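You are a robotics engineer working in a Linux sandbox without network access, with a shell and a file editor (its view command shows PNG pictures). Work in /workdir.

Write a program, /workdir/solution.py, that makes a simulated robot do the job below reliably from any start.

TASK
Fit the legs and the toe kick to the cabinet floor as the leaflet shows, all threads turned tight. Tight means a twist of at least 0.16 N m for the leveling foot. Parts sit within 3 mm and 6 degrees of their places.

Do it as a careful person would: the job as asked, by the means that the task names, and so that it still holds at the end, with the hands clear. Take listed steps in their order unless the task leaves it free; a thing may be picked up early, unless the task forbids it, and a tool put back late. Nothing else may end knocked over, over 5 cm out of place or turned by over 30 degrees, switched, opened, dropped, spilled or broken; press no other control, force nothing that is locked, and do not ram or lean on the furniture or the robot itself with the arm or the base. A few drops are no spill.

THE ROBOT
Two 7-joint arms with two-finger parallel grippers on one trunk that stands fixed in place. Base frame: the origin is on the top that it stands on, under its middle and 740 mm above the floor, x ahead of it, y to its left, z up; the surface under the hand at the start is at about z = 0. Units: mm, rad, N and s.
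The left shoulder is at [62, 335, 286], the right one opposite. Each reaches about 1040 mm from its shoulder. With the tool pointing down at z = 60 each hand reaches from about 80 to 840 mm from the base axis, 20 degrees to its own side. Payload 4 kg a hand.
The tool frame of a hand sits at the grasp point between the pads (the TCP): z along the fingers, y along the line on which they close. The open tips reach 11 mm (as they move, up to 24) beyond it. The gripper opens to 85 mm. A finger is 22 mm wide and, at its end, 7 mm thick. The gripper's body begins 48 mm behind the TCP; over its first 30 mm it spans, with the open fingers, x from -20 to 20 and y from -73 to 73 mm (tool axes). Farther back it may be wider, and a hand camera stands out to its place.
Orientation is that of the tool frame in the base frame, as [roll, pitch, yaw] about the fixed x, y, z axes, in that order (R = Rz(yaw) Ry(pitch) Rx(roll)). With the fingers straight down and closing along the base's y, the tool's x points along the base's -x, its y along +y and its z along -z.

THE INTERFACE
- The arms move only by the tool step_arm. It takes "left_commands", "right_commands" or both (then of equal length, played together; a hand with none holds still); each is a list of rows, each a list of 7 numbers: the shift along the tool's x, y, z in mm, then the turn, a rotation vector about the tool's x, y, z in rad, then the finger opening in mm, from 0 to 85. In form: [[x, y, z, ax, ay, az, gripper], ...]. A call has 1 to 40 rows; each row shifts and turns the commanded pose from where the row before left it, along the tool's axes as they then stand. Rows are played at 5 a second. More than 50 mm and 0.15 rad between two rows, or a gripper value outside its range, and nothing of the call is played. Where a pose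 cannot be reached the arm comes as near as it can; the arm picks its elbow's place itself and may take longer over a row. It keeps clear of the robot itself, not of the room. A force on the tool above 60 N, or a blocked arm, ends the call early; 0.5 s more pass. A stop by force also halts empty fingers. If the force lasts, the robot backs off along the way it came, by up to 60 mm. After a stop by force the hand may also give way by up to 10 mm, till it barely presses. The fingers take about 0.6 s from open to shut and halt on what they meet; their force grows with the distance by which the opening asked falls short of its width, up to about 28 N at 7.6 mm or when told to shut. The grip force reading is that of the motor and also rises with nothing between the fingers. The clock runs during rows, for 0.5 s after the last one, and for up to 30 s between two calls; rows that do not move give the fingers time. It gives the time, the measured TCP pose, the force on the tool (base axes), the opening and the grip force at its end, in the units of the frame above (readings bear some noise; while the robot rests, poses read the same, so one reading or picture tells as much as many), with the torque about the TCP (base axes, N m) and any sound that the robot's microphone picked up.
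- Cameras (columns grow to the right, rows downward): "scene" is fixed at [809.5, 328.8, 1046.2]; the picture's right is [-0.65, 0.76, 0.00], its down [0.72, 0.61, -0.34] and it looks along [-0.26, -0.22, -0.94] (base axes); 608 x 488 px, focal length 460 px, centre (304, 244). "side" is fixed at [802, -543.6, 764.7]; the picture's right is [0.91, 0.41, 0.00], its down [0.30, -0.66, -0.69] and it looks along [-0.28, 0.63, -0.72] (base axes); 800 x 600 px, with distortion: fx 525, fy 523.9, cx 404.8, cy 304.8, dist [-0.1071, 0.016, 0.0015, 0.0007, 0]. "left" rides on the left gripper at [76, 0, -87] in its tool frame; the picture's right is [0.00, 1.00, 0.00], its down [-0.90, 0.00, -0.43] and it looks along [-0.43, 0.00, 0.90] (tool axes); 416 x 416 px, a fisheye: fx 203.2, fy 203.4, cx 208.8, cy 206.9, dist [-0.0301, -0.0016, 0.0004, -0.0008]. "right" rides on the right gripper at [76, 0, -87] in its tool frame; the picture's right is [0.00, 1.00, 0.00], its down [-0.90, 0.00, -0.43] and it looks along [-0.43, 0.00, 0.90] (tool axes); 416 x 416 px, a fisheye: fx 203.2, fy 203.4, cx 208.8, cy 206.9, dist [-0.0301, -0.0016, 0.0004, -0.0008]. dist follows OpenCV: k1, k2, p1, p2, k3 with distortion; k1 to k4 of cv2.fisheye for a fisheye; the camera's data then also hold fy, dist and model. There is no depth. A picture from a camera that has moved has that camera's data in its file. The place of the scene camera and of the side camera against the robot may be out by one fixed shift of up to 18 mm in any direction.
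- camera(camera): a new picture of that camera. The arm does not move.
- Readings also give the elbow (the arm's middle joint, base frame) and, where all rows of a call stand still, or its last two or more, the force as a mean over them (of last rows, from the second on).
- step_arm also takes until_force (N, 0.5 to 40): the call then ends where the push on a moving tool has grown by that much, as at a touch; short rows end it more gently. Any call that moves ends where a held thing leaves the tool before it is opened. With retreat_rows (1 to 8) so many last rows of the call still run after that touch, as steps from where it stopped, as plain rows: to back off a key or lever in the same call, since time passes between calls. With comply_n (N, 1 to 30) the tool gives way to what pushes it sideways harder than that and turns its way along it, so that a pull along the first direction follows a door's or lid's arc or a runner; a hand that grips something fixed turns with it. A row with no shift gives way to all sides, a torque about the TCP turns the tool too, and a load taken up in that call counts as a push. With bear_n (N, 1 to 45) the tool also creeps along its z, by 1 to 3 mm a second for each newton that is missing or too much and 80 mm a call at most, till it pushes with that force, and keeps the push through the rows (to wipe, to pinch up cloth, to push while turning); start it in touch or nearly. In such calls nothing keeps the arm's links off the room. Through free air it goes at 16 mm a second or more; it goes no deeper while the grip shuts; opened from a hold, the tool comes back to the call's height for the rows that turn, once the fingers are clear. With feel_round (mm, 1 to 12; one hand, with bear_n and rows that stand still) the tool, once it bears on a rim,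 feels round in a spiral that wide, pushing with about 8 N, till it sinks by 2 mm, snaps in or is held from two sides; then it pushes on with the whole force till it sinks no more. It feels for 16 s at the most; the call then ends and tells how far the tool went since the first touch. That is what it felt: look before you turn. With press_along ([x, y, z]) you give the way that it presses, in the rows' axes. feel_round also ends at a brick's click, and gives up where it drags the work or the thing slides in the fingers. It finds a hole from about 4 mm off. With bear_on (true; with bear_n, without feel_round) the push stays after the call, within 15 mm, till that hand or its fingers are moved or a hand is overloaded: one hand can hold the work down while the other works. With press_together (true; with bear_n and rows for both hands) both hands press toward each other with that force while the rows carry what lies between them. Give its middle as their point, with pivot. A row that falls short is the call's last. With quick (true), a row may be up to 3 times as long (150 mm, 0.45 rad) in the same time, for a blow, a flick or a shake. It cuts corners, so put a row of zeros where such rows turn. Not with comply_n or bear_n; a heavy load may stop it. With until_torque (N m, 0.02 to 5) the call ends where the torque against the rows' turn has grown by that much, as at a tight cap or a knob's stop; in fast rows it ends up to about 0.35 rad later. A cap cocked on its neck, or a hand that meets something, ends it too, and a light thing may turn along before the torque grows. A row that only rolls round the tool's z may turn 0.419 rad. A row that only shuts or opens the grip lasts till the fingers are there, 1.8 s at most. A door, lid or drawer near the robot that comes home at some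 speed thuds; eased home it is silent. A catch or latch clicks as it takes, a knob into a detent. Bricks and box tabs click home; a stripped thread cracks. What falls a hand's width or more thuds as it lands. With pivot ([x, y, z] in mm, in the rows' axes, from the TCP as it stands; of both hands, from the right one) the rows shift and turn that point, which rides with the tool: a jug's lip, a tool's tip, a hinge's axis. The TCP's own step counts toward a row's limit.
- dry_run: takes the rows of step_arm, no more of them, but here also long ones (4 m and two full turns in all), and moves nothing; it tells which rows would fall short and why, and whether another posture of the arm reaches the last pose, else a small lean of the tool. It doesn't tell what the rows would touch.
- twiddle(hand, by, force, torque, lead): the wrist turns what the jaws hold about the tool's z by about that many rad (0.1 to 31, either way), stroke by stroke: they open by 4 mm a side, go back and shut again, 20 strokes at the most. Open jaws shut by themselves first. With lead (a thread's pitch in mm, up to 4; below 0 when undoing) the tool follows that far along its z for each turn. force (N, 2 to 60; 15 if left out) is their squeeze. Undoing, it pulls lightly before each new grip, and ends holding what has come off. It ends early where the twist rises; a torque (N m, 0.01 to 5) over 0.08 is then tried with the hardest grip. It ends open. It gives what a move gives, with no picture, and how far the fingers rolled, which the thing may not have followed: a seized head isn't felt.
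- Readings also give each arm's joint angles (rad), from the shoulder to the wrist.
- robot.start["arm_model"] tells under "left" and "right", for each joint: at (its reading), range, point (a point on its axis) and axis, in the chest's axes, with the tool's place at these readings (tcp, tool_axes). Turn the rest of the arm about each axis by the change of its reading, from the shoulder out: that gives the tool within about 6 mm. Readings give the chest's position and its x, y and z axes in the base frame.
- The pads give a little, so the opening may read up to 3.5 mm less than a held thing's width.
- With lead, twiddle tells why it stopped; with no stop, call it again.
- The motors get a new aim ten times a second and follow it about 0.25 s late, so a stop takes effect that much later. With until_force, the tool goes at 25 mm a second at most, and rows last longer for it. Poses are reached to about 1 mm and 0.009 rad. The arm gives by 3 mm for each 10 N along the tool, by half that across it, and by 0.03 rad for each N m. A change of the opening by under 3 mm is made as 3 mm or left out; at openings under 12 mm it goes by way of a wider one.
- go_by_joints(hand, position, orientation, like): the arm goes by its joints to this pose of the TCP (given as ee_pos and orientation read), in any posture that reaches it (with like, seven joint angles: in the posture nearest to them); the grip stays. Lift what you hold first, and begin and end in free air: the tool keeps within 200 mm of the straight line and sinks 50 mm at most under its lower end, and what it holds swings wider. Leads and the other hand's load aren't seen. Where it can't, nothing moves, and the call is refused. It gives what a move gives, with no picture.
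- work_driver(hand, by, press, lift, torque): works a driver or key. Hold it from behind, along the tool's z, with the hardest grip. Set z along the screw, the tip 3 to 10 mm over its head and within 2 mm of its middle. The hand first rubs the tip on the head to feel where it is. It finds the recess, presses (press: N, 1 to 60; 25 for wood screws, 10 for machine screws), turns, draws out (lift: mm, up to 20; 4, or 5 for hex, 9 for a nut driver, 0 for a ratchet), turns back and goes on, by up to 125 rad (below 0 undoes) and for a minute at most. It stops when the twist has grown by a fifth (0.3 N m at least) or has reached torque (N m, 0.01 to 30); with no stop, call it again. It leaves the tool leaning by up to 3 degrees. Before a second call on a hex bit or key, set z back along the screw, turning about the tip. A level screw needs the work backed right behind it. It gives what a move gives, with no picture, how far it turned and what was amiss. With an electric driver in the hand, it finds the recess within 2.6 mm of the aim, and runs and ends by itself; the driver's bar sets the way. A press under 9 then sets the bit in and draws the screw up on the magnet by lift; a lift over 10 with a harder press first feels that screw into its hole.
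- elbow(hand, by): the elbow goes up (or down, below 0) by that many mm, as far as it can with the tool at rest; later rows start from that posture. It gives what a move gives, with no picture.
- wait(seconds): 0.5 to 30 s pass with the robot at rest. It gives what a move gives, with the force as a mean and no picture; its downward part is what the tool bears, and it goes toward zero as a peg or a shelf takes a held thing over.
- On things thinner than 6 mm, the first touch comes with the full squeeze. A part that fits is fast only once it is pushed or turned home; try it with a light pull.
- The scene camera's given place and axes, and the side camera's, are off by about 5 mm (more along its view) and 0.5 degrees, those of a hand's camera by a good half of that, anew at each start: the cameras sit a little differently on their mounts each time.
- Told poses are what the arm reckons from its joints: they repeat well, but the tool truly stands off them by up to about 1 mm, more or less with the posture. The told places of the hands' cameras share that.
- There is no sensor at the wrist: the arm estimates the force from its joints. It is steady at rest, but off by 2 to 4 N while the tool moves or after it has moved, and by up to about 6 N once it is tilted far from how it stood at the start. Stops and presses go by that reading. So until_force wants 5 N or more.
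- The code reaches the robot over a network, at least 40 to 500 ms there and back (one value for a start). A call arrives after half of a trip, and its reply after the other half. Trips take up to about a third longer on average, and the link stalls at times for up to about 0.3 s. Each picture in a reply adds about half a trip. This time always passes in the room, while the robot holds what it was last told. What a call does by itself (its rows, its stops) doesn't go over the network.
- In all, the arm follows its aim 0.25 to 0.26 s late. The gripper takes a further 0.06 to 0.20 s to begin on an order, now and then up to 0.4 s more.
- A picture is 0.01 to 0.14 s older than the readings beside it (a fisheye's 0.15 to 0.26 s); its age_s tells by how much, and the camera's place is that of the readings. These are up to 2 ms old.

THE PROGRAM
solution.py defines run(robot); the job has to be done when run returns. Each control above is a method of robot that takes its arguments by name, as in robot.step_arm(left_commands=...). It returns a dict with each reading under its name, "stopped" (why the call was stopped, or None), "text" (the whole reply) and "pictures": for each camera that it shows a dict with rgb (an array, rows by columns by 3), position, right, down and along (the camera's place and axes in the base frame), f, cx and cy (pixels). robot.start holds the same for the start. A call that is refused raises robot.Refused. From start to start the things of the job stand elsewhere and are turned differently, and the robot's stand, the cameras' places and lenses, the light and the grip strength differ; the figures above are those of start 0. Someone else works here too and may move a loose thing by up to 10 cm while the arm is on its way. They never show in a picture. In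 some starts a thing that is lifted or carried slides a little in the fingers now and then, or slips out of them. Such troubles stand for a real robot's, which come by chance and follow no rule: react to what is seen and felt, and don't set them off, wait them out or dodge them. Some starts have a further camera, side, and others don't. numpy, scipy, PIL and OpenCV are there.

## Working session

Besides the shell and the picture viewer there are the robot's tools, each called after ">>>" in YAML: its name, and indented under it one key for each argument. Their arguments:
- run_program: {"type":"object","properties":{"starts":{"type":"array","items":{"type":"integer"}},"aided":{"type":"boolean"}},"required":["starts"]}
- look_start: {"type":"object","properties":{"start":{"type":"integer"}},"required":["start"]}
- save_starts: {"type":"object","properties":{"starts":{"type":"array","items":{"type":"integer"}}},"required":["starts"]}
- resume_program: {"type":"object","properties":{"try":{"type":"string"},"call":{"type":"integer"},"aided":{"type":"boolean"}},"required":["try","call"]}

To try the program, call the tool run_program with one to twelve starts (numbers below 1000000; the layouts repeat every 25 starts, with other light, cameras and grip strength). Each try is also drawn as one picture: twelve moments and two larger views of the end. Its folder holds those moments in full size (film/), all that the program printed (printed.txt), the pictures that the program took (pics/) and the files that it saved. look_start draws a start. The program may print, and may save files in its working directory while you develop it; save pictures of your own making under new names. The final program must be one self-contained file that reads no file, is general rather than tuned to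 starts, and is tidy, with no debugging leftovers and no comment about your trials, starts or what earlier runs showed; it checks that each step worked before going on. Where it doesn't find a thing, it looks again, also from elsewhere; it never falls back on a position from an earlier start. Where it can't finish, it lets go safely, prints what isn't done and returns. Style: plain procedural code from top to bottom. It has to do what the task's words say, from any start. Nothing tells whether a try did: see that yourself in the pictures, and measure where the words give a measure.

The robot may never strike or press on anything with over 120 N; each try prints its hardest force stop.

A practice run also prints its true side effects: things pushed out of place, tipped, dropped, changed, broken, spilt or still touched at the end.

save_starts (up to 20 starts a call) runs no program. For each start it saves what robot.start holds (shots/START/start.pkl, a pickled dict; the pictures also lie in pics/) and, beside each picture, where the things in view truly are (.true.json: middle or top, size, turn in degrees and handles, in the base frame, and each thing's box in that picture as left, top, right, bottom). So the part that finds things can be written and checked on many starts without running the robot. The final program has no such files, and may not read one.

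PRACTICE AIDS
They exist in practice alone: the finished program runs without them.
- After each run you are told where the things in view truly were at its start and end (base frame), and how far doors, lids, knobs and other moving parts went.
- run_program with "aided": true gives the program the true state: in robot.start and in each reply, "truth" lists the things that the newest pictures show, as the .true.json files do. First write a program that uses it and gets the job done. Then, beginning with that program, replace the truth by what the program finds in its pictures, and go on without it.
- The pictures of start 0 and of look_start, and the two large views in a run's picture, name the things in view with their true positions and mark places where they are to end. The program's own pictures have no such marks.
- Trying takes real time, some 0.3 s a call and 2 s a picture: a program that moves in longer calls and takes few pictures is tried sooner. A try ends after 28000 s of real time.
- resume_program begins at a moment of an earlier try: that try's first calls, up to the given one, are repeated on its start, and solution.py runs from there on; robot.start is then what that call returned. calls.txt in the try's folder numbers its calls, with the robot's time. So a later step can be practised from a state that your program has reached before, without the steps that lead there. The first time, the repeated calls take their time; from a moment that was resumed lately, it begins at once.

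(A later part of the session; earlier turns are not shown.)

```bash
cd /workdir; ls; ls src dev runs; wc -l src/*.py; cat src/a_geometry.py src/b_things.py
```

```text
dev
lst.py
m_scene.png
pics
runs
shots
solution.py
src
start0
v.png
v2.png
v3.png
dev:
base.py
cam.py
cams.pkl
d1.py
d2.py
dims.py
e1.py
e2.py
e3.py
e4.py
e5.py
e6.py
e7.py
lib.py
mont.py
p1.py
t1.py
t2.py
t3.py
t4.py
x1.py
x1run.py
x2run.py

runs:
003_start3
004_start0
005_start0
006_start0
007_start2
008_start7
009_start13
009_start9
010_start13
012_start26
013_start28
013_start29
013_start39
013_start44
013_start46
013_start49
014_start26

src:
a_geometry.py
b_things.py
c_sight.py
d_search.py
e_motion.py
  151 src/a_geometry.py
   85 src/b_things.py
  185 src/c_sight.py
  197 src/d_search.py
  113 src/e_motion.py
  731 total
"""Fits the legs and the toe kick to a cabinet floor.

Order of the leaflet: four leg tubes into the sockets, two rings over the tubes of the toe kick
side, four leveling feet screwed tight, the toe kick board hooked into the rings.

Every thing is a model made of convex solids. The hand cameras find the models in their pictures;
the same models tell which grips are free. Lengths are in mm, and a pose is a 4 x 4 matrix.
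"""
import functools
import itertools

import cv2
import numpy as np
from scipy import ndimage
from scipy.spatial.transform import Rotation

X, Y, Z = np.eye(3)
HANDS = ("left", "right")


# ---------------------------------------------------------------- poses

def frame(place=(0, 0, 0), turn=(0, 0, 0)):
    """The pose with this place and this rotation vector."""
    pose = np.eye(4)
    pose[:3, :3] = cv2.Rodrigues(np.array(turn, float))[0]
    pose[:3, 3] = place
    return pose


def turned(axis, degrees):
    return frame(turn=np.asarray(axis) * np.radians(degrees))


def inverse(pose):
    back = np.eye(4)
    back[:3, :3] = pose[:3, :3].T
    back[:3, 3] = -pose[:3, :3].T @ pose[:3, 3]
    return back


def apply(pose, points):
    return np.asarray(points, float) @ pose[:3, :3].T + pose[:3, 3]


def unit(vectors):
    return vectors / (np.linalg.norm(vectors, axis=-1, keepdims=True) + 1e-12)


def rotation_vector(matrix):
    return Rotation.from_matrix(matrix[:3, :3]).as_rotvec()


def swing(start, end):
    """The rotation vector of the shortest turn from one direction to another."""
    axis = np.cross(start, end)
    if np.linalg.norm(axis) < 1e-9:
        axis = np.cross(start, X if abs(start[0]) < 0.9 else Y) * 1e-9
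    return axis / np.linalg.norm(axis) * np.arctan2(np.linalg.norm(axis), start @ end)


def yaw_of(pose):
    return np.degrees(np.arctan2(pose[1, 0] - pose[0, 1], pose[0, 0] + pose[1, 1]))


def tilt_of(pose):
    return np.degrees(np.arccos(np.clip(pose[2, 2], -1, 1)))


# ---------------------------------------------------------------- models

def rectangle(x0, x1, y0, y1):
    return np.array([[x0, y0], [x1, y0], [x1, y1], [x0, y1]], float)


def circle(radius, corners=24):
    angles = np.arange(corners) * 2 * np.pi / corners
    return radius * np.stack([np.cos(angles), np.sin(angles)], 1)


def edge_samples(starts, ends, first, second, spacing):
    """Rows of: point, direction of its edge, and the two vectors that belong to that edge."""
    rows = []
    for a, b, u, v in zip(starts, ends, first, second):
        count = int(np.linalg.norm(b - a) / spacing + 0.987)
        points = a + (np.arange(count)[:, None] + 0.5) / max(count, 1) * (b - a)
        rows.append(np.hstack([points, np.tile(np.r_[unit(b - a), u, v], (count, 1))]))
    return np.vstack(rows).reshape(-1, 4, 3)


def prism(outline, z0, z1, pose=np.eye(4), spacing=2.5):
    """A convex solid: an anticlockwise outline drawn up from z0 to z1, then put at the pose."""
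    count = len(outline)
    low, high = (apply(pose, np.c_[outline, np.full(count, z)]) for z in (z0, z1))
    up = np.tile(pose[:3, 2], (count, 1))
    sides = unit(np.cross(np.roll(low, -1, 0) - low, up))
    normals = np.vstack([sides, up[0], -up[0]])
    edges = edge_samples(np.vstack([low, high, low]),
                         np.vstack([np.roll(low, -1, 0), np.roll(high, -1, 0), high]),
                         np.vstack([sides, sides, sides]),
                         np.vstack([-up, up, np.roll(sides, 1, 0)]), spacing)
    corners = np.vstack([low, high])
    radius = np.linalg.norm(corners - corners.mean(0), axis=1).max()
    return {"normals": normals, "offsets": (corners @ normals.T).max(0), "edges": edges,
            "hull": np.vstack([corners, edges[::4, 0]]) if radius > 50 else corners,
            "middle": corners.mean(0), "radius": radius}


def opening_rim(outline, z, pose=np.eye(4), spacing=2.0):
    """The rim of a dark opening in a face that looks along the pose's z."""
    points = apply(pose, np.c_[outline, np.full(len(outline), z)])
    ends = np.roll(points, -1, 0)
    up = np.tile(pose[:3, 2], (len(points), 1))
    return edge_samples(points, ends, up, unit(np.cross(ends - points, up)), spacing)


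def model(solids, rims=()):
    hull = np.vstack([solid["hull"] for solid in solids])
    ends = np.cumsum([len(solid["hull"]) for solid in solids])
    middle = (hull.min(0) + hull.max(0)) / 2
    return {"solids": list(solids), "edges": np.vstack([solid["edges"] for solid in solids]),
            "rims": np.vstack(list(rims) + [np.zeros((0, 4, 3))]),
            "hull": hull, "spans": list(zip(np.r_[0, ends[:-1]], ends)), "middle": middle,
            "radius": np.linalg.norm(hull - middle, axis=1).max()}


def distance_to(shape, pose, points):
    """How far each point lies outside the shape (at least); below zero inside it."""
    local = apply(inverse(pose), points)
    return np.min([(local @ solid["normals"].T - solid["offsets"]).max(-1)
                   for solid in shape["solids"]], axis=0)


def entry_of_rays(shape, pose, origin, ends):
    """The share of the way from origin to each end at which the ray meets the shape, or inf."""
    back = inverse(pose)
    origin = apply(back, origin)
    rays = apply(back, ends) - origin
    squares = (rays * rays).sum(1)
    entry = np.full(len(rays), np.inf)
    for solid in shape["solids"]:
        towards = solid["middle"] - origin
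        near = np.nonzero(towards @ towards - np.maximum(rays @ towards, 0) ** 2 / squares
                          < solid["radius"] ** 2)[0]
        if len(near):
            rates = rays[near] @ solid["normals"].T + 1e-12
            shares = (solid["offsets"] - solid["normals"] @ origin) / rates
            first = np.where(rates < 0, shares, 0).max(1).clip(0)
            last = np.where(rates > 0, shares, np.inf).min(1)
            entry[near] = np.minimum(entry[near], np.where(first < last, first, np.inf))
    return entry


# ---------------------------------------------------------------- the things of the job

SOCKETS = [(72, 105), (72, -105), (-72, 105), (-72, -105)]      # the first two: toe kick side
PANEL_TOP, SOCKET_TOP, TUBE_LENGTH, FOOT_LENGTH, BOARD_HEIGHT = 18, 40, 90, 42, 85


def socket_solids(x, y):
    at = frame((x, y, 0))
    solids = [prism(rectangle(-22, 35.6 if x > 0 else 22, -22, 22), PANEL_TOP, SOCKET_TOP, at),
              prism(rectangle(-12, 12, -36, 36), PANEL_TOP, 21, at)]
    if x > 0:
        solids += [prism(rectangle(24, 35.6, side - 2.6, side + 2.6), 30, 46, at)
                   for side in (-19.4, 19.4)]
    return solids


def lobes():
    """Six pointed bars whose ends are the twelve lobes of a foot's head."""
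    half = np.array([[21.8, -5.5], [24.3, -1], [24.3, 1], [21.8, 5.5]])
    return [prism(np.vstack([half, -half]), 28.5, 41.3, turned(Z, angle)) for angle in range(0, 180, 30)]


def hook_solids(y):
    """Plate, bridge and tongue."""
    return [prism(rectangle(-7.6, -6, y - 13.5, y + 13.5), 42, 66.5, spacing=1.5),
            prism(rectangle(-15.5, -6, y - 9.2, y + 9.2), 43, 51.4, spacing=1.5),
            prism(rectangle(-15.5, -11.9, y - 9.2, y + 9.2), 27.5, 51.4, spacing=1.5)]


SHAPES = {
    "tube": model([prism(rectangle(-10.8, 10.8, -10.8, 10.8), 0, 22, spacing=1.2),
                   prism(circle(15.9), 22, TUBE_LENGTH)], [opening_rim(circle(10.3), TUBE_LENGTH)]),
    "ring": model([prism(circle(20.5), 0, 20), prism(rectangle(17.5, 35.4, -15.1, 15.1), 0, 20)]),
    "foot": model([prism(circle(9.4, 16), 0, 29), prism(circle(19.5, 12), 29, FOOT_LENGTH)] + lobes()),
    "hooks": model(hook_solids(105) + hook_solids(-105)),
    "board": model([prism(rectangle(-6, 6, -150, 150), 0, BOARD_HEIGHT, spacing=5)]
                   + hook_solids(105) + hook_solids(-105)),
    "sockets": model(sum((socket_solids(x, y) for x, y in SOCKETS), [])),
    "floor": model([prism(rectangle(-130, 130, -150, 150), 0, PANEL_TOP, spacing=8)]
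                   + sum((socket_solids(x, y) for x, y in SOCKETS), [])),
    "rack": model([prism(rectangle(-150, 150, -130, 130), 0, 34, spacing=8),
                   prism(rectangle(-124, -96, -66, 46), 34, 52, spacing=200)]),
    "stand": model([prism(rectangle(-95, 95, -100, 100), 0, 20, spacing=8)]),
    "leaflet": model([prism(np.array([[-96, 0], [97, 0], [-96, 266]]), -210, 210, turned(X, 90), 12)]),
    "arm base": model([prism(circle(52, 12), 0, 340, spacing=100)]),
}
FLAT_TOPS = {"floor": PANEL_TOP, "rack": 34, "stand": 20}
TALL_THINGS = ("board", "leaflet", "arm base")
# How a part can rest: its tilt, and how deep it stands in a hole.
RESTS = {"tube": [(0, 0), (0, 16), (90, 0), (180, 0)], "ring": [(0, 0), (90, 0)],
         "foot": [(0, 0), (0, 28), (61, 0), (90, 0), (180, 0)]}
LIKE_TURNS = {"tube": (0, 22, 45, 67), "foot": (0, 10, 20), "ring": (0,)}
DARK_PARTS = {"tube": "tube", "ring": "ring", "foot": "foot", "floor": "sockets", "board": "hooks"}


# ---------------------------------------------------------------- the gripper

def finger_tip(opening):
    """How far the finger tips reach beyond the TCP."""
    return np.sqrt(57.5 ** 2 - (opening / 2 - 5.7) ** 2) - 33.2


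@functools.lru_cache(maxsize=None)
def gripper_shape(opening):
    """The gripper with its wrist and camera in the tool frame, at an opening in whole mm."""
    tip, pad = finger_tip(opening), opening / 2
    joint = np.array([pad + 7.5, tip - 44.3])
    closing = np.arcsin(36.8 / 57.5) - np.arcsin((pad - 5.7) / 57.5)
    crank = np.array([30.6, -84]) + 31.8 * np.array([np.cos(closing - 0.13), np.sin(closing - 0.13)])
    pins = np.array([joint, joint + (18.2, -6.8), crank, (30.6, -84), (13, -77.5)])
    links = (pins[:, None] + circle(7, 8)).reshape(-1, 2)
    finger = np.array([[pad, tip], [pad + 7.5, tip], [pad + 14, tip - 38], [pad, tip - 42]])
    across = np.array([[0, 0, 1, 0], [1, 0, 0, 0], [0, 1, 0, 0], [0, 0, 0, 1]], float)
    solids = []
    for side in (1, -1):
        for outline, half in ((finger, 11), (links, 20)):
            hull = cv2.convexHull((outline * (side, 1)).astype(np.float32))[:, 0].astype(float)
            solids.append(prism(hull, -half, half, across, 6))
    solids.append(prism(circle(1, 12) * (38, 44), -140, -63, spacing=12))
    seen = model(solids)
    solids.append(prism(rectangle(40, 100, -24, 24), -122, -72, spacing=8))
    solids.append(prism(circle(50, 12), -350, -125, spacing=30))
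    return {"seen": seen, "points": model(solids)["edges"][:, 0]}
```

```bash
cd /workdir; cat src/c_sight.py src/d_search.py
```

```text
# ---------------------------------------------------------------- pictures

def project(view, points, camera=None):
    """Where points lie in a hand camera's fisheye picture."""
    camera = view["camera"] if camera is None else camera
    local = (points - camera[:3, 3]) @ camera[:3, :3]
    off_axis = np.hypot(local[..., 0], local[..., 1]) + 1e-9
    angle = np.minimum(np.arctan2(off_axis, local[..., 2]), 1.5)
    k, square = view["dist"], angle * angle
    scale = angle * (1 + square * (k[0] + square * (k[1] + square * (k[2] + square * k[3])))) / off_axis
    return local[..., :2] * scale[..., None] * view["focal"] + view["centre"]


def sample(image, pixels, smooth=cv2.INTER_LINEAR):
    """The image's values at a two-dimensional array of pixels; zero outside it."""
    return cv2.remap(image, pixels.astype(np.float32), None, smooth)


def paint(mask, view, shape, pose, lowest=-np.inf):
    """Fills the shape's silhouette into a mask, without what lies under the lowest height."""
    points = apply(pose, shape["hull"])
    points[:, 2] = np.maximum(points[:, 2], lowest)
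    pixels = np.round(project(view, points) * 16).astype(np.int32)
    for first, last in shape["spans"]:
        cv2.fillConvexPoly(mask, cv2.convexHull(pixels[first:last]), 1, cv2.LINE_8, 4)
    return mask


def widened(mask, pixels):
    return cv2.dilate(mask, cv2.getStructuringElement(cv2.MORPH_ELLIPSE, (2 * pixels + 1,) * 2))


def view_of(picture, hand, tool, opening):
    told = frame(picture["position"])
    axes = np.stack([picture["right"], picture["down"], picture["along"]], 1)
    told[:3, :3] = Rotation.from_matrix(axes).as_matrix()
    return {"hand": hand, "told": told, "camera": told, "tool": tool, "opening": opening,
            "rgb": picture["rgb"], "dist": np.array(picture["dist"], float),
            "focal": np.array([picture["f"], picture.get("fy", picture["f"])], float),
            "centre": np.array([picture["cx"], picture["cy"]], float)}


def unhidden(view, margin):
    """The pixels inside the lens circle that the own gripper leaves free."""
    height, width = view["rgb"].shape[:2]
    gripper = gripper_shape(int(np.clip(round(view["opening"]), 0, 85)))["seen"]
    hidden = widened(paint(np.zeros((height, width), np.uint8), view, gripper, view["tool"]), margin)
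    rows, columns = np.ogrid[:height, :width]
    return (hidden == 0) & (np.hypot(columns - width / 2, rows - height / 2) < 0.475 * width)


def wood_colour(views):
    """The colour that this camera gives the table's wood."""
    spots = np.stack(np.meshgrid(np.arange(200, 680, 10), np.arange(-520, 520, 10), [0]), -1)[:, :, 0]
    colours = []
    for view in views:
        pixels = project(view, spots)
        colours.append(sample(view["rgb"], pixels)[sample(unhidden(view, 12).astype(np.uint8), pixels) > 0])
    colours = np.vstack(colours).astype(float)
    warmth = (colours[:, 0] - colours[:, 2]) / (colours[:, 0] + colours[:, 2] + 20)
    return np.median(colours[warmth > np.median(warmth)], axis=0)


def develop(job, view):
    """Adds the camera's true pose and the maps that the searches use.

    light: about 1 for wood and the white panel, under 0.5 for the grey and black parts.
    """
    view["camera"] = view["told"] @ job["mounts"][view["hand"]]
    red, green, blue = np.moveaxis(cv2.GaussianBlur(view["rgb"].astype(np.float32), (0, 0), 0.7)
                                   / job["wood"][view["hand"]].astype(np.float32), 2, 0)
    bright = (red + green + blue) / 3
    woody = (1.75 * red - blue) / 0.75
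    view["light"] = 0.5 * woody + 0.5 * bright
    view["dark"] = np.clip((0.68 - view["light"]) / 0.2, 0, 1)
    view["pale"] = np.clip((view["light"] - 0.9) / 0.35, 0, 1)
    view["white"] = np.clip((blue - 1.5) / 0.4, 0, 1) * np.clip((blue / (red + 0.05) - 1.2) / 0.15, 0, 1)
    view["orange"] = np.clip((red / (blue + 0.02) - 1.08) / 0.12, 0, 1) * np.clip(bright / 0.2 - 2.5, 0, 1)
    view["free"] = unhidden(view, 3).astype(np.float32)
    return view


# ---------------------------------------------------------------- fitting a model to its edges

def outline(shape, pose, view, others):
    """The points of the shape's visible outline and rims (own frame), and the way out of it."""
    eye = view["camera"][:3, 3]
    own_eye = apply(inverse(pose), eye)
    edges, rims = shape["edges"], shape["rims"]
    facing = np.einsum("nij,nj->ni", edges[:, 2:], edges[:, 0] - own_eye)
    edges = edges[facing[:, 0] * facing[:, 1] < 0]
    rims = rims[(rims[:, 2] * unit(rims[:, 0] - own_eye)).sum(1) < -0.3]
    both = np.vstack([edges, rims])
    points, is_edge = both[:, 0], np.arange(len(both)) < len(edges)
    out = unit(np.cross(both[:, 1], points - own_eye))
    out *= np.sign((out * (both[:, 3] + both[:, 2] * is_edge[:, None])).sum(1))[:, None]
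    pixel = np.linalg.norm(points - own_eye, axis=1, keepdims=True) / view["focal"][0]
    beside = apply(pose, points + 3 * pixel * out)
    good = np.where(is_edge, np.isinf(entry_of_rays(shape, pose, eye, beside))
                    & np.isinf(entry_of_rays(shape, pose, eye, apply(pose, points + 0.3 * out))),
                    entry_of_rays(shape, pose, eye, apply(pose, points)) > 0.995)
    for other in others:
        entry = entry_of_rays(SHAPES[other["kind"]], other["pose"], eye, beside)
        good &= entry > 0.995
        if other["kind"] in DARK_PARTS:
            good &= ~is_edge | np.isinf(entry_of_rays(SHAPES[DARK_PARTS[other["kind"]]],
                                                      other["pose"], eye, beside))
    return points[good], out[good]


def find_edges(view, points, out, reach, either_way):
    """Looks along the way out for the step from dark to light. Gives pixel, normal and weight."""
    pixels = project(view, points)
    normals = unit(project(view, points + 0.5 * out) - pixels)
    steps = np.arange(-reach, reach + 0.01, 0.5)
    track = pixels[:, None] + normals[:, None] * steps[:, None]
    slope = np.gradient(sample(view["light"], track, cv2.INTER_CUBIC), 0.5, axis=1)
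    if either_way:
        slope = 2 * np.abs(slope)
    best = (slope * np.exp(-0.5 * (steps / reach) ** 2))[:, 1:-1].argmax(1) + 1
    before, peak, after = (slope[np.arange(len(best)), best + shift] for shift in (-1, 0, 1))
    offset = steps[best] + np.clip(0.25 * (before - after) / np.minimum(before - 2 * peak + after, -1e-6),
                                   -0.5, 0.5)
    free = sample(view["free"], track).min(1) > 0.99
    weight = (peak >= np.maximum(before, after)) * np.clip((peak - 0.025) / 0.06, 0, 1)
    return (pixels + normals * offset[:, None])[free], normals[free], weight[free], free


def solve(shape, poses_at, views, slack, reaches, others=(), either_way=False):
    """Finds the values for which poses_at(values, view) = (camera, thing) fits the edges.

    slack tells how far from zero each value may well be. Also gives the share of the outline
    that lies on an edge in the end.
    """
    slack = np.array(slack, float)
    values, nudges, matched = np.zeros(len(slack)), np.diag(np.minimum(slack * 0.01, 1e-2)), 0
    for reach in reaches:
        matrix, pull = np.diag(slack ** -2), -values * slack ** -2
        good = total = 0
        for view in views:
            camera, pose = poses_at(values, view)
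            moved = dict(view, camera=camera)
            points, out = outline(shape, pose, moved, others)
            if len(points) < 4:
                continue
            found, normals, weight, free = find_edges(moved, apply(pose, points), out @ pose[:3, :3].T,
                                                      reach, either_way)
            misses = np.array([((found - project(view, apply(pose, points[free]), camera)) * normals).sum(1)
                               for camera, pose in (poses_at(values + nudge, view)
                                                    for nudge in [0, *nudges])])
            rates = (misses[0] - misses[1:]) / nudges.diagonal()[:, None]
            good, total = good + (weight * (np.abs(misses[0]) < 1)).sum(), total + len(weight)
            weight = weight / (1 + (5 * misses[0] / reach) ** 2)
            matrix += (rates * weight) @ rates.T
            pull += (rates * weight) @ misses[0]
        values = values + np.linalg.solve(matrix, pull)
        matched = good / max(total, 30)
    return values, matched


def fit(kind, pose, views, slack, others=(), about=None, reaches=(5, 4, 3, 2.5, 2.5), either_way=False):
    """Fits a thing's pose. slack: mm along and degrees round the axes of the frame `about`."""
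    if about is None:
        about = frame(apply(pose, SHAPES[kind]["middle"]))
    local = inverse(about) @ pose

    def poses_at(values, view):
        return view["camera"], about @ frame(values[:3], np.radians(values[3:])) @ local

    values, matched = solve(SHAPES[kind], poses_at, views, slack, reaches, others, either_way)
    return poses_at(values, views[0])[1], matched


def calibrate(job, hand, floor, views):
    """Finds how the hand's camera sits on its mount, together with the floor's pose."""
    def poses_at(values, view):
        return (view["camera"] @ frame(values[:3], np.radians(values[3:6])),
                floor @ frame((*values[6:8], 0), Z * np.radians(values[8])))

    values, matched = solve(SHAPES["sockets"], poses_at, views, [4, 4, 5, 0.4, 0.4, 0.4, 15, 15, 5],
                            (9, 8, 6, 4, 3, 2.5, 2.5))
    job["mounts"][hand] = job["mounts"][hand] @ frame(values[:3], np.radians(values[3:6]))
    return poses_at(values, views[0])[1], matched


# ---------------------------------------------------------------- searching the table

CELL = 5
TABLE = np.stack(np.meshgrid(np.arange(40, 801, CELL), np.arange(-680, 681, CELL), indexing="ij"), -1)


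def border(half_x, half_y, out):
    return opening_rim(rectangle(-half_x - out, half_x + out, -half_y - out, half_y + out), 0)[:, 0, :2]


def leaflet_sides(height, half):
    return [(97 - height * 193 / 266, side * half) for side in (1, -1)]


# What a big thing looks like from above: map, height, points, weight.
TEMPLATES = {
    "floor": [("white", 18, border(130, 150, -8), 0.6), ("white", 18, border(130, 150, 8), -0.6),
              ("dark", 34, SOCKETS, 0.3), ("dark", 34, [(102, 105), (102, -105)], 0.15),
              ("dark", 34, [(-102, 105), (-102, -105)], -0.15)],
    "rack": [("pale", 34, border(150, 130, -8), 1), ("pale", 34, border(150, 130, 8), -1),
             ("dark", 34, [(15, 0), (100, 0), (15, -85), (100, -85)], 0.4)],
    "stand": [("pale", 18, border(95, 100, -8), 1), ("pale", 18, border(95, 100, 8), -1),
              ("dark", 18, [(45, 45), (45, -45), (-45, 45), (-45, -45)], 0.4)],
    "leaflet": [("white", 5, [(x, y) for y in range(-200, 201, 10)], weight)
                for x, weight in ((90, 0.4), (107, -0.4))]
    + [("white", height, leaflet_sides(height, half), weight)
       for height in (18, 34, 60, 90, 130) for half, weight in ((205, 0.12), (218, -0.12))],
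}


def layer(views, key, height, cells=TABLE):
    """A map of the level at that height: the mean of what the views show there."""
    points = np.dstack([cells, np.full(cells.shape[:2], height)]).astype(np.float32)
    total = weights = 0
    for view in views:
        pixels = project(view, points)
        offset = view["camera"][:3, 3] - points
        weight = sample(view["free"], pixels) * offset[..., 2] ** 2 / (offset * offset).sum(-1)
        total, weights = total + weight * sample(view[key], pixels), weights + weight
    return (total / np.maximum(weights, 1.2)).astype(np.float32)


def find_big(kind, views, things=()):
    """The pose on the table at which a big thing's template fits best, and how well."""
    layers = {(key, height): None for key, height, _, _ in TEMPLATES[kind]}
    layers = {name: layer(views, *name) for name in layers}
    best, pose, half = -np.inf, None, 50
    for heading in range(0, 360, 3):
        turn, score = turned(Z, heading), 0
        for key, height, points, weight in TEMPLATES[kind]:
            cells = np.round(np.array(points) @ turn[:2, :2].T / CELL).astype(int) + half
            kernel = np.zeros((2 * half + 1,) * 2, np.float32)
            np.add.at(kernel, tuple(cells.T), weight / len(cells))
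            score = score + cv2.filter2D(layers[key, height], -1, kernel, borderType=cv2.BORDER_CONSTANT)
        if score.max() > best:
            best = score.max()
            pose = frame((*TABLE.reshape(-1, 2)[score.argmax()], 0)) @ turn
    pose, _ = fit("sockets" if kind == "floor" else kind, pose, views, [5, 5, 0.01, 0.01, 0.01, 2], things,
                  either_way=kind != "floor")
    return pose, best


def top_below(things, place):
    """The height of the table, or of the flat thing, under a place."""
    return max([0] + [FLAT_TOPS[thing["kind"]] for thing in things if thing["kind"] in FLAT_TOPS
                      and distance_to(SHAPES[thing["kind"]], thing["pose"], [[*place[:2], 10]])[0] < -6])


def patches_at(views, things, place, half, key="dark"):
    """Small pictures round a place: +1 where the colour is seen, -1 where it is not, and 0 where
    the place is hidden or a known thing accounts for the colour."""
    size, patches = 80, []
    for view in views:
        towards = place - view["camera"][:3, 3]
        distance = np.linalg.norm(towards)
        camera = frame(view["camera"][:3, 3], swing(Z, towards / distance))
        focal = distance * size / (2 * half)
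        spread = (np.dstack(np.meshgrid(np.arange(size), np.arange(size))) - size / 2 + 1e-3) / focal
        angle = np.linalg.norm(spread, axis=2, keepdims=True)
        points = apply(camera, distance * np.dstack([spread / angle * np.sin(angle), np.cos(angle)]))
        pixels = project(view, points)
        known = sample(view["free"], pixels)
        if known[30:50, 30:50].mean() < 0.3 or towards[2] > -0.45 * distance:
            continue
        for thing in things:
            if thing["kind"] in TALL_THINGS:
                known *= entry_of_rays(SHAPES[thing["kind"]], thing["pose"], camera[:3, 3],
                                       points.reshape(-1, 3)).reshape(size, size) > 1
        patch = {"camera": camera, "focal": np.array([focal, focal]), "centre": size / 2,
                 "dist": np.zeros(4), "distance": distance}
        colour = sample(view[key], pixels)
        if key == "dark":
            explained = np.zeros((size, size), np.uint8)
            for thing in things:
                if thing["kind"] in DARK_PARTS:
                    paint(explained, patch, SHAPES[DARK_PARTS[thing["kind"]]], thing["pose"])
            known *= 1 - widened(explained, 1)
        patches.append(dict(patch, votes=(2 * colour - 1) * known, known=known))
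    return sorted(patches, key=lambda patch: patch["distance"])[:8]


def votes_for(kind, pose, patches, lowest=0):
    """The votes under the thing's silhouettes, and the most that there could have been."""
    votes = known = 0
    for patch in patches:
        inside = paint(np.zeros(patch["votes"].shape, np.uint8), patch, SHAPES[kind], pose, lowest) > 0
        votes, known = votes + patch["votes"][inside].sum(), known + patch["known"][inside].sum()
    return votes, known


def climb(kind, pose, patches, lowest, steps):
    """Shifts and turns the thing, by ever smaller steps, for as long as it gains votes."""
    best = votes_for(kind, pose, patches, lowest)[0]
    for step in steps:
        for _ in range(4):
            before = best
            for nudge in np.vstack([np.eye(6), -np.eye(6)]) * step:
                middle = apply(pose, SHAPES[kind]["middle"])
                tried = (frame(middle + nudge[:3], nudge[3:] / SHAPES[kind]["radius"])
                         @ frame(-middle) @ pose)
                votes = votes_for(kind, tried, patches, lowest)[0]
                if votes > best and apply(tried, SHAPES[kind]["hull"])[:, 2].min() > -3:
                    best, pose = votes, tried
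            if best == before:
                break
    return best, pose


def rest_poses(kind, place, top):
    """Groups of poses in which a part can rest at a place, on a level or in a hole in it."""
    shape = SHAPES[kind]
    for tilt, sunk in RESTS[kind]:
        poses = []
        for heading in range(0, 360, 20) if kind == "ring" or tilt % 180 else [0]:
            pose = turned(Z, heading) @ turned(X, tilt) @ frame(-shape["middle"])
            poses.append(frame((*place[:2], top - sunk - apply(pose, shape["hull"])[:, 2].min())) @ pose)
        if top >= sunk:
            yield poses


def refine(kind, pose, views, things, slack=4.0, reaches=(5, 4, 3, 2.5, 2.5)):
    """Fits a part to its edges, trying the turns about its axis that look alike from afar."""
    slack = [slack] * 3 + [2 * slack] * 2 + [4 * slack]
    pose, _ = fit(kind, pose, views, slack, things, reaches=reaches[:2])
    about = frame(apply(pose, SHAPES[kind]["middle"])) @ frame(turn=rotation_vector(pose))
    tries = [fit(kind, pose @ turned(Z, angle), views, slack, things, about, reaches[2:])
             for angle in LIKE_TURNS[kind]]
    return max(tries, key=lambda tried: tried[1])


def identify(place, kinds, views, things):
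    """The part that best explains the dark patch at a place, or None."""
    patches = patches_at(views, things, place, 75)
    if len(patches) < 2:
        return None
    top, found = top_below(things, place), []
    for kind in kinds:
        for poses in rest_poses(kind, place, top):
            poses.sort(key=lambda pose: -votes_for(kind, pose, patches, top)[0])
            found += [(*climb(kind, pose, patches[:5], top, (6,)), kind) for pose in poses[:2]]
    found.sort(key=lambda item: -item[0])
    best, near = None, sorted(views, key=lambda view: np.linalg.norm(view["camera"][:3, 3] - place))[:8]
    for votes, pose, kind in found[:5]:
        if votes < max(0.7 * found[0][0], 150):
            break
        pose = climb(kind, pose, patches, top, (3, 1.5))[1]
        pose, matched = refine(kind, pose, near, things)
        votes, known = votes_for(kind, pose, patches, top)
        merit = votes * (0.3 + matched)
        if best is None or merit > best["merit"]:
            best = {"kind": kind, "pose": pose, "merit": merit, "matched": matched,
                    "purity": votes / max(known, 1)}
    return best


def dark_spots(views, things, cells):
    """The middles of dark lumps that no known thing accounts for, darkest first."""
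    heights = np.arange(10, 90, 12)
    volume = np.dstack([layer(views, "dark", height, cells) for height in heights])
    points = np.concatenate(np.broadcast_arrays(cells[:, :, None], heights[:, None] * [1, 1]), -1)[..., :3]
    for thing in things:
        near = np.linalg.norm(points - thing["pose"][:3, 3], axis=-1) < 2 * SHAPES[thing["kind"]]["radius"]
        near &= volume > 0.1
        volume[near] *= distance_to(SHAPES[thing["kind"]], thing["pose"], points[near]) > (
            8 if thing["kind"] not in ("rack", "stand") else 0)
    volume = np.clip(volume - 0.35, 0, 1)
    smooth = ndimage.gaussian_filter(volume.sum(2), 2)
    spots = []
    for cell in np.argwhere((smooth == ndimage.maximum_filter(smooth, 7)) & (smooth > 0.3)):
        place = points[cell[0], cell[1], 0]
        for _ in range(3):
            weights = volume * (np.linalg.norm(points[..., :2] - place[:2], axis=-1) < 35)
            place = np.tensordot(weights, points, 3) / weights.sum()
        spots.append((smooth[tuple(cell)], place))
    return [place for _, place in sorted(spots, key=lambda spot: -spot[0])]
```

```bash
cd /workdir; cat src/e_motion.py; cat dev/lib.py dev/x1.py dev/t4.py
```

```text
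# ---------------------------------------------------------------- the arms

TRANSIT = 235               # height of the TCP at which a held part clears everything
WRIST_BEHIND = 309.5        # from the TCP back to the wrist
WRIST_RANGE = (262, 724)    # distances from the shoulder at which the wrist moves well
SIDE = {"left": 1, "right": -1}


def pointing_down(place, heading=0.0, lean=0.0):
    """A tool pose with the camera towards the heading; a lean raises the camera's side."""
    return frame(place) @ turned(Z, heading) @ turned(X, 180) @ turned(Y, lean)


def tool_pose(job, hand):
    pose = frame(job["last"][hand + "_ee_pos"])
    pose[:3, :3] = Rotation.from_euler("xyz", job["last"][hand + "_orientation"]).as_matrix()
    return pose


def joints_of(job, hand):
    return np.array(job["last"][hand + "_joint angles"], float)


def arm_of(start, hand):
    told = start["arm_model"][hand]
    chest = frame(start["chest position"])
    chest[:3, :3] = np.array(start["chest axes"]).T
    tool = frame(told["tcp"])
    tool[:3, :3] = Rotation.from_matrix(np.array(told["tool_axes"]).T).as_matrix()
    points = apply(chest, told["point"])
    return {"at": np.array(told["at"]), "range": np.array(told["range"]), "tool": chest @ tool,
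            "points": points, "axes": unit(np.array(told["axis"]) @ chest[:3, :3].T),
            "shoulder": np.r_[points[0, :2], points[1, 2]]}


def forward(arm, joints):
    """The tool's pose, and a point and the axis of each joint."""
    pose, points, axes = np.eye(4), [], []
    for point, axis, angle in zip(arm["points"], arm["axes"], joints - arm["at"]):
        points.append(apply(pose, point))
        axes.append(pose[:3, :3] @ axis)
        step = frame(turn=axis * angle)
        step[:3, 3] = point - step[:3, :3] @ point
        pose = pose @ step
    return pose @ arm["tool"], np.array(points), np.array(axes)


def follow(arm, joints, goal):
    """The joint angles that the arm takes for a nearby goal: the least change that gets there."""
    for _ in range(10):
        pose, points, axes = forward(arm, joints)
        turn = cv2.Rodrigues(goal[:3, :3] @ pose[:3, :3].T)[0][:, 0]
        miss = np.r_[(goal[:3, 3] - pose[:3, 3]) / 300, turn]
        if np.abs(miss).max() < 4e-3:
            break
        rates = np.vstack([np.cross(axes, pose[:3, 3] - points).T / 300, axes.T])
        change = rates.T @ np.linalg.solve(rates @ rates.T + 1e-4 * np.eye(6), miss)
        joints = joints + change / max(1, np.abs(change).max() / 0.4)
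    return joints


def wrist_of(pose):
    return pose[:3, 3] - WRIST_BEHIND * pose[:3, 2]


def in_reach(arm, pose):
    """A quick test: wrist neither too far nor too near, and ahead of its shoulder."""
    wrist = wrist_of(pose) - arm["shoulder"]
    return (WRIST_RANGE[0] < np.linalg.norm(wrist) < WRIST_RANGE[1]
            and np.linalg.norm(wrist[:2]) > 170 and wrist[0] > 90)


def line(arm, joints, start, end, step=45):
    """Poses from start to end, rolling the way that keeps the last joint off its stop."""
    shift, tip = end[:3, 3] - start[:3, 3], swing(start[:3, 2], end[:3, 2])

    def between(share, roll):
        pose = frame(turn=tip * share) @ start @ frame(turn=Z * roll * share)
        pose[:3, 3] = start[:3, 3] + shift * share
        return pose

    roll = np.radians(yaw_of(inverse(between(1, 0)) @ end))
    if abs(roll) > 0.5 or np.linalg.norm(shift) > 150:
        for share in np.linspace(0.2, 1, 5):
            joints = follow(arm, joints, between(share, 0))
        sense = np.sign(arm["axes"][6] @ arm["tool"][:3, 2])
        roll -= sense * 2 * np.pi * np.round((joints[6] + sense * roll) / (2 * np.pi))
    count = int(max(np.linalg.norm(shift) / step, np.hypot(np.linalg.norm(tip), roll) / 0.14)) + 1
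    return [between(index / count, roll) for index in range(1, count + 1)]


def play(job, hand, poses, opening=None, **options):
    """Moves the tool through the poses. Returns why it stopped early, or None."""
    if opening is not None:
        job["opening"][hand] = float(opening)
    before, rows = tool_pose(job, hand), []
    for pose in poses:
        step = inverse(before) @ pose
        rows.append([*step[:3, 3].tolist(), *rotation_vector(step).tolist(), job["opening"][hand]])
        before = pose
    for first in range(0, len(rows), 40):
        job["last"] = job["robot"].step_arm(**{hand + "_commands": rows[first:first + 40]}, **options)
        if job["last"]["stopped"]:
            return job["last"]["stopped"]
    return None


def move(job, hand, goal, opening=None, step=45, **options):
    """A straight move."""
    poses = line(job["arms"][hand], joints_of(job, hand), tool_pose(job, hand), goal, step)
    return play(job, hand, poses + ([] if options else [goal]), opening, **options)
import glob,pickle,sys,time
for _f in sorted(glob.glob('/workdir/src/[a-z]_*.py')): exec(compile(open(_f).read(),_f,'exec'))
sys.path.insert(0,'/workdir/dev')
from cam import gam,grid
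np.set_printoptions(precision=2,suppress=True,linewidth=200)
def loadview(f):
    p,t=pickle.load(open(f,'rb')); v=view_of(p,p['hand'],p['tool'],p['width']); v['truth']=t; v['name']=f.split('/')[-1][:-4]; return v
def loadrun(d):
    job={'mounts':{h:np.eye(4) for h in HANDS}}
    sv=[loadview(f) for f in sorted(glob.glob(d+'/sv_*.pkl'))]; cal=[loadview(f) for f in sorted(glob.glob(d+'/cal_*.pkl'))]
    job['wood']={h:wood_colour([v for v in sv if v['hand']==h]) for h in HANDS}
    for v in sv+cal: develop(job,v)
    T={}
    for v in sv+cal:
        for o in v['truth']: T.setdefault((o['name'],tuple(np.round(np.array(o['centre'])/30))),o)
    return job,sv,cal,list(T.values())
RUNS=['/workdir/runs/012_start26']+sorted(glob.glob('/workdir/runs/013_*'))
def overlay(v,things,s=2,others=()):
    im=cv2.resize(gam(v['rgb'][...,::-1],0.7),None,fx=s,fy=s,interpolation=cv2.INTER_CUBIC)
    for k,T in things:
        P,o=outline(SHAPES[k],T,v,others)
        for a in project(v,apply(T,P)): cv2.circle(im,tuple(((a+.5)*s).astype(int)),1 if s>2 else 0,(0,255,0),-1)
    return im
def crop(im,v,p,s,size):
    c=(project(v,np.array(p,float))*s).astype(int).clip(size//2,416*s-size//2); return im[c[1]-size//2:c[1]+size//2,c[0]-size//2:c[0]+size//2]

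import pickle
np.set_printoptions(precision=2,suppress=True,linewidth=160)
def truth(r,name): return [o for o in r['truth'] if o['name']==name]
def snap(job,h,name):
    r=job['robot'].camera(camera=h); p=dict(r['pictures'][h]); p['tool']=tool_pose(job,h); p['width']=job['last'][h+'_grip_width']; p['hand']=h
    p['other']=tool_pose(job,'left' if h=='right' else 'right')
    pickle.dump((p,r.get('truth')),open(f'{name}.pkl','wb'))
def brief(job,h,tag=''):
    r=job['last']; extra=[l for l in r['text'].split('\n') if not any(l.startswith(k) for k in('left_','right_','chest','time','left joints','right joints'))]
    print(f"[{r['time']:.1f}] {tag} p={r[h+'_ee_pos']} o={r[h+'_orientation']} F={r[h+'_force']} T={r[h+'_ft_torque']} w={r[h+'_grip_width']} q={r[h+'_joint angles']}",*extra)
def go(job,h,p,hd,lean=0,opening=None,**kw):
    g=pointing_down(p,hd,lean); s=move(job,h,g,opening,**kw)
    e=tool_pose(job,h)[:3,3]-g[:3,3]
    if s or np.linalg.norm(e)>3: brief(job,h,f'GO {p} {hd}')
def begin(robot):
    job={'robot':robot,'last':robot.start,'opening':{h:85. for h in HANDS},'arms':{h:arm_of(robot.start,h) for h in HANDS}}
    return job
def reset(job,h):
    g=pointing_down((480,SIDE[h]*420,290)); 
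    job['last']=job['robot'].go_by_joints(hand=h,position=g[:3,3].tolist(),orientation=Rotation.from_matrix(g[:3,:3]).as_euler('xyz').tolist(),like=[0,0.5,0,1.4,0,1.25,0]); brief(job,h,'reset')
def survey(job):
    robot=job['robot']
    for h in HANDS:
        go(job,h,(480,SIDE[h]*420,290),0); reset(job,h)
    for h in HANDS:
        s=SIDE[h]
        for i,(x,y,hd) in enumerate([(590,500,90),(380,500,90),(440,290,90),(620,290,90),(590,120,90),(400,130,90),(350,-10,90),(540,-20,90),(390,210,-90),(560,440,-90)]):
            go(job,h,(x,s*y,270),s*hd); snap(job,h,f'sv_{h}{i}')
        f=np.array(truth(robot.start,'cabinet floor')[0]['centre'])*[1,1,0]
        for i,(x,y,z,hd) in enumerate([(0,100,190,-90),(0,-10,130,-90),(-60,0,130,0),(0,10,130,90),(-80,60,200,0)]):
            go(job,h,f+(x,s*y,z),s*hd); snap(job,h,f'cal_{h}{i}')
        go(job,h,(480,s*420,290),0)
from lib import *
NM={'cabinet floor':'floor','foot rack':'rack','leg stand':'stand','cabinet leg leaflet':'leaflet','toe kick board':'board','leg tube':'tube','leveling foot':'foot','toe kick ring':'ring'}
def near(T,kind,p):
    o=min((o for o in T),key=lambda o:np.linalg.norm(np.array(o['centre'])-p)+(0 if NM[o['name']]==kind else 15)); return o
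for d in [RUNS[int(a)] for a in sys.argv[1:]]:
    job,sv,cal,T=loadrun(d); t=time.time()
    F,q=find_big('floor',sv)
    for h in HANDS: calibrate(job,h,F,[v for v in cal+sv if v['hand']==h])
    for v in sv+cal: develop(job,v)
    things=[{'kind':'arm base','pose':frame((60,s*330,0))} for s in(1,-1)]
    for k in TEMPLATES:
        P,q=find_big(k,sv,things); o=[o for o in T if NM[o['name']]==k][0]
        print(d[-7:],k,(P[:2,3]-o['centre'][:2]).round(1),round(yaw_of(P)-o['yaw']+90,1),'q',round(q,2),round(time.time()-t,1)); things.append({'kind':k,'pose':P})
    o=[o for o in T if NM[o['name']]=='board'][0]; things.append({'kind':'board','pose':frame(np.array(o['centre'])+[5,0,-42.5])})
    for p in dark_spots(sv,things,TABLE):
        t=time.time(); b=identify(p,('tube','ring','foot'),sv,things)
        if b is None: print('   none',p.round()); continue
        m=apply(b['pose'],SHAPES[b['kind']]['middle']); o=near(T,b['kind'],m)
        print('   ',b['kind'],NM[o['name']],o['centre'],(m-o['centre']).round(1),'tilt',round(tilt_of(b['pose'])),o['tilt'],'dyaw',round((yaw_of(b['pose'])-o['yaw']+45)%90-45),'m %.2f p %.2f'%(b['matched'],b['purity']),round(time.time()-t,1))
        if b['matched']>.4 and b['purity']>.6: things.append(b)
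```

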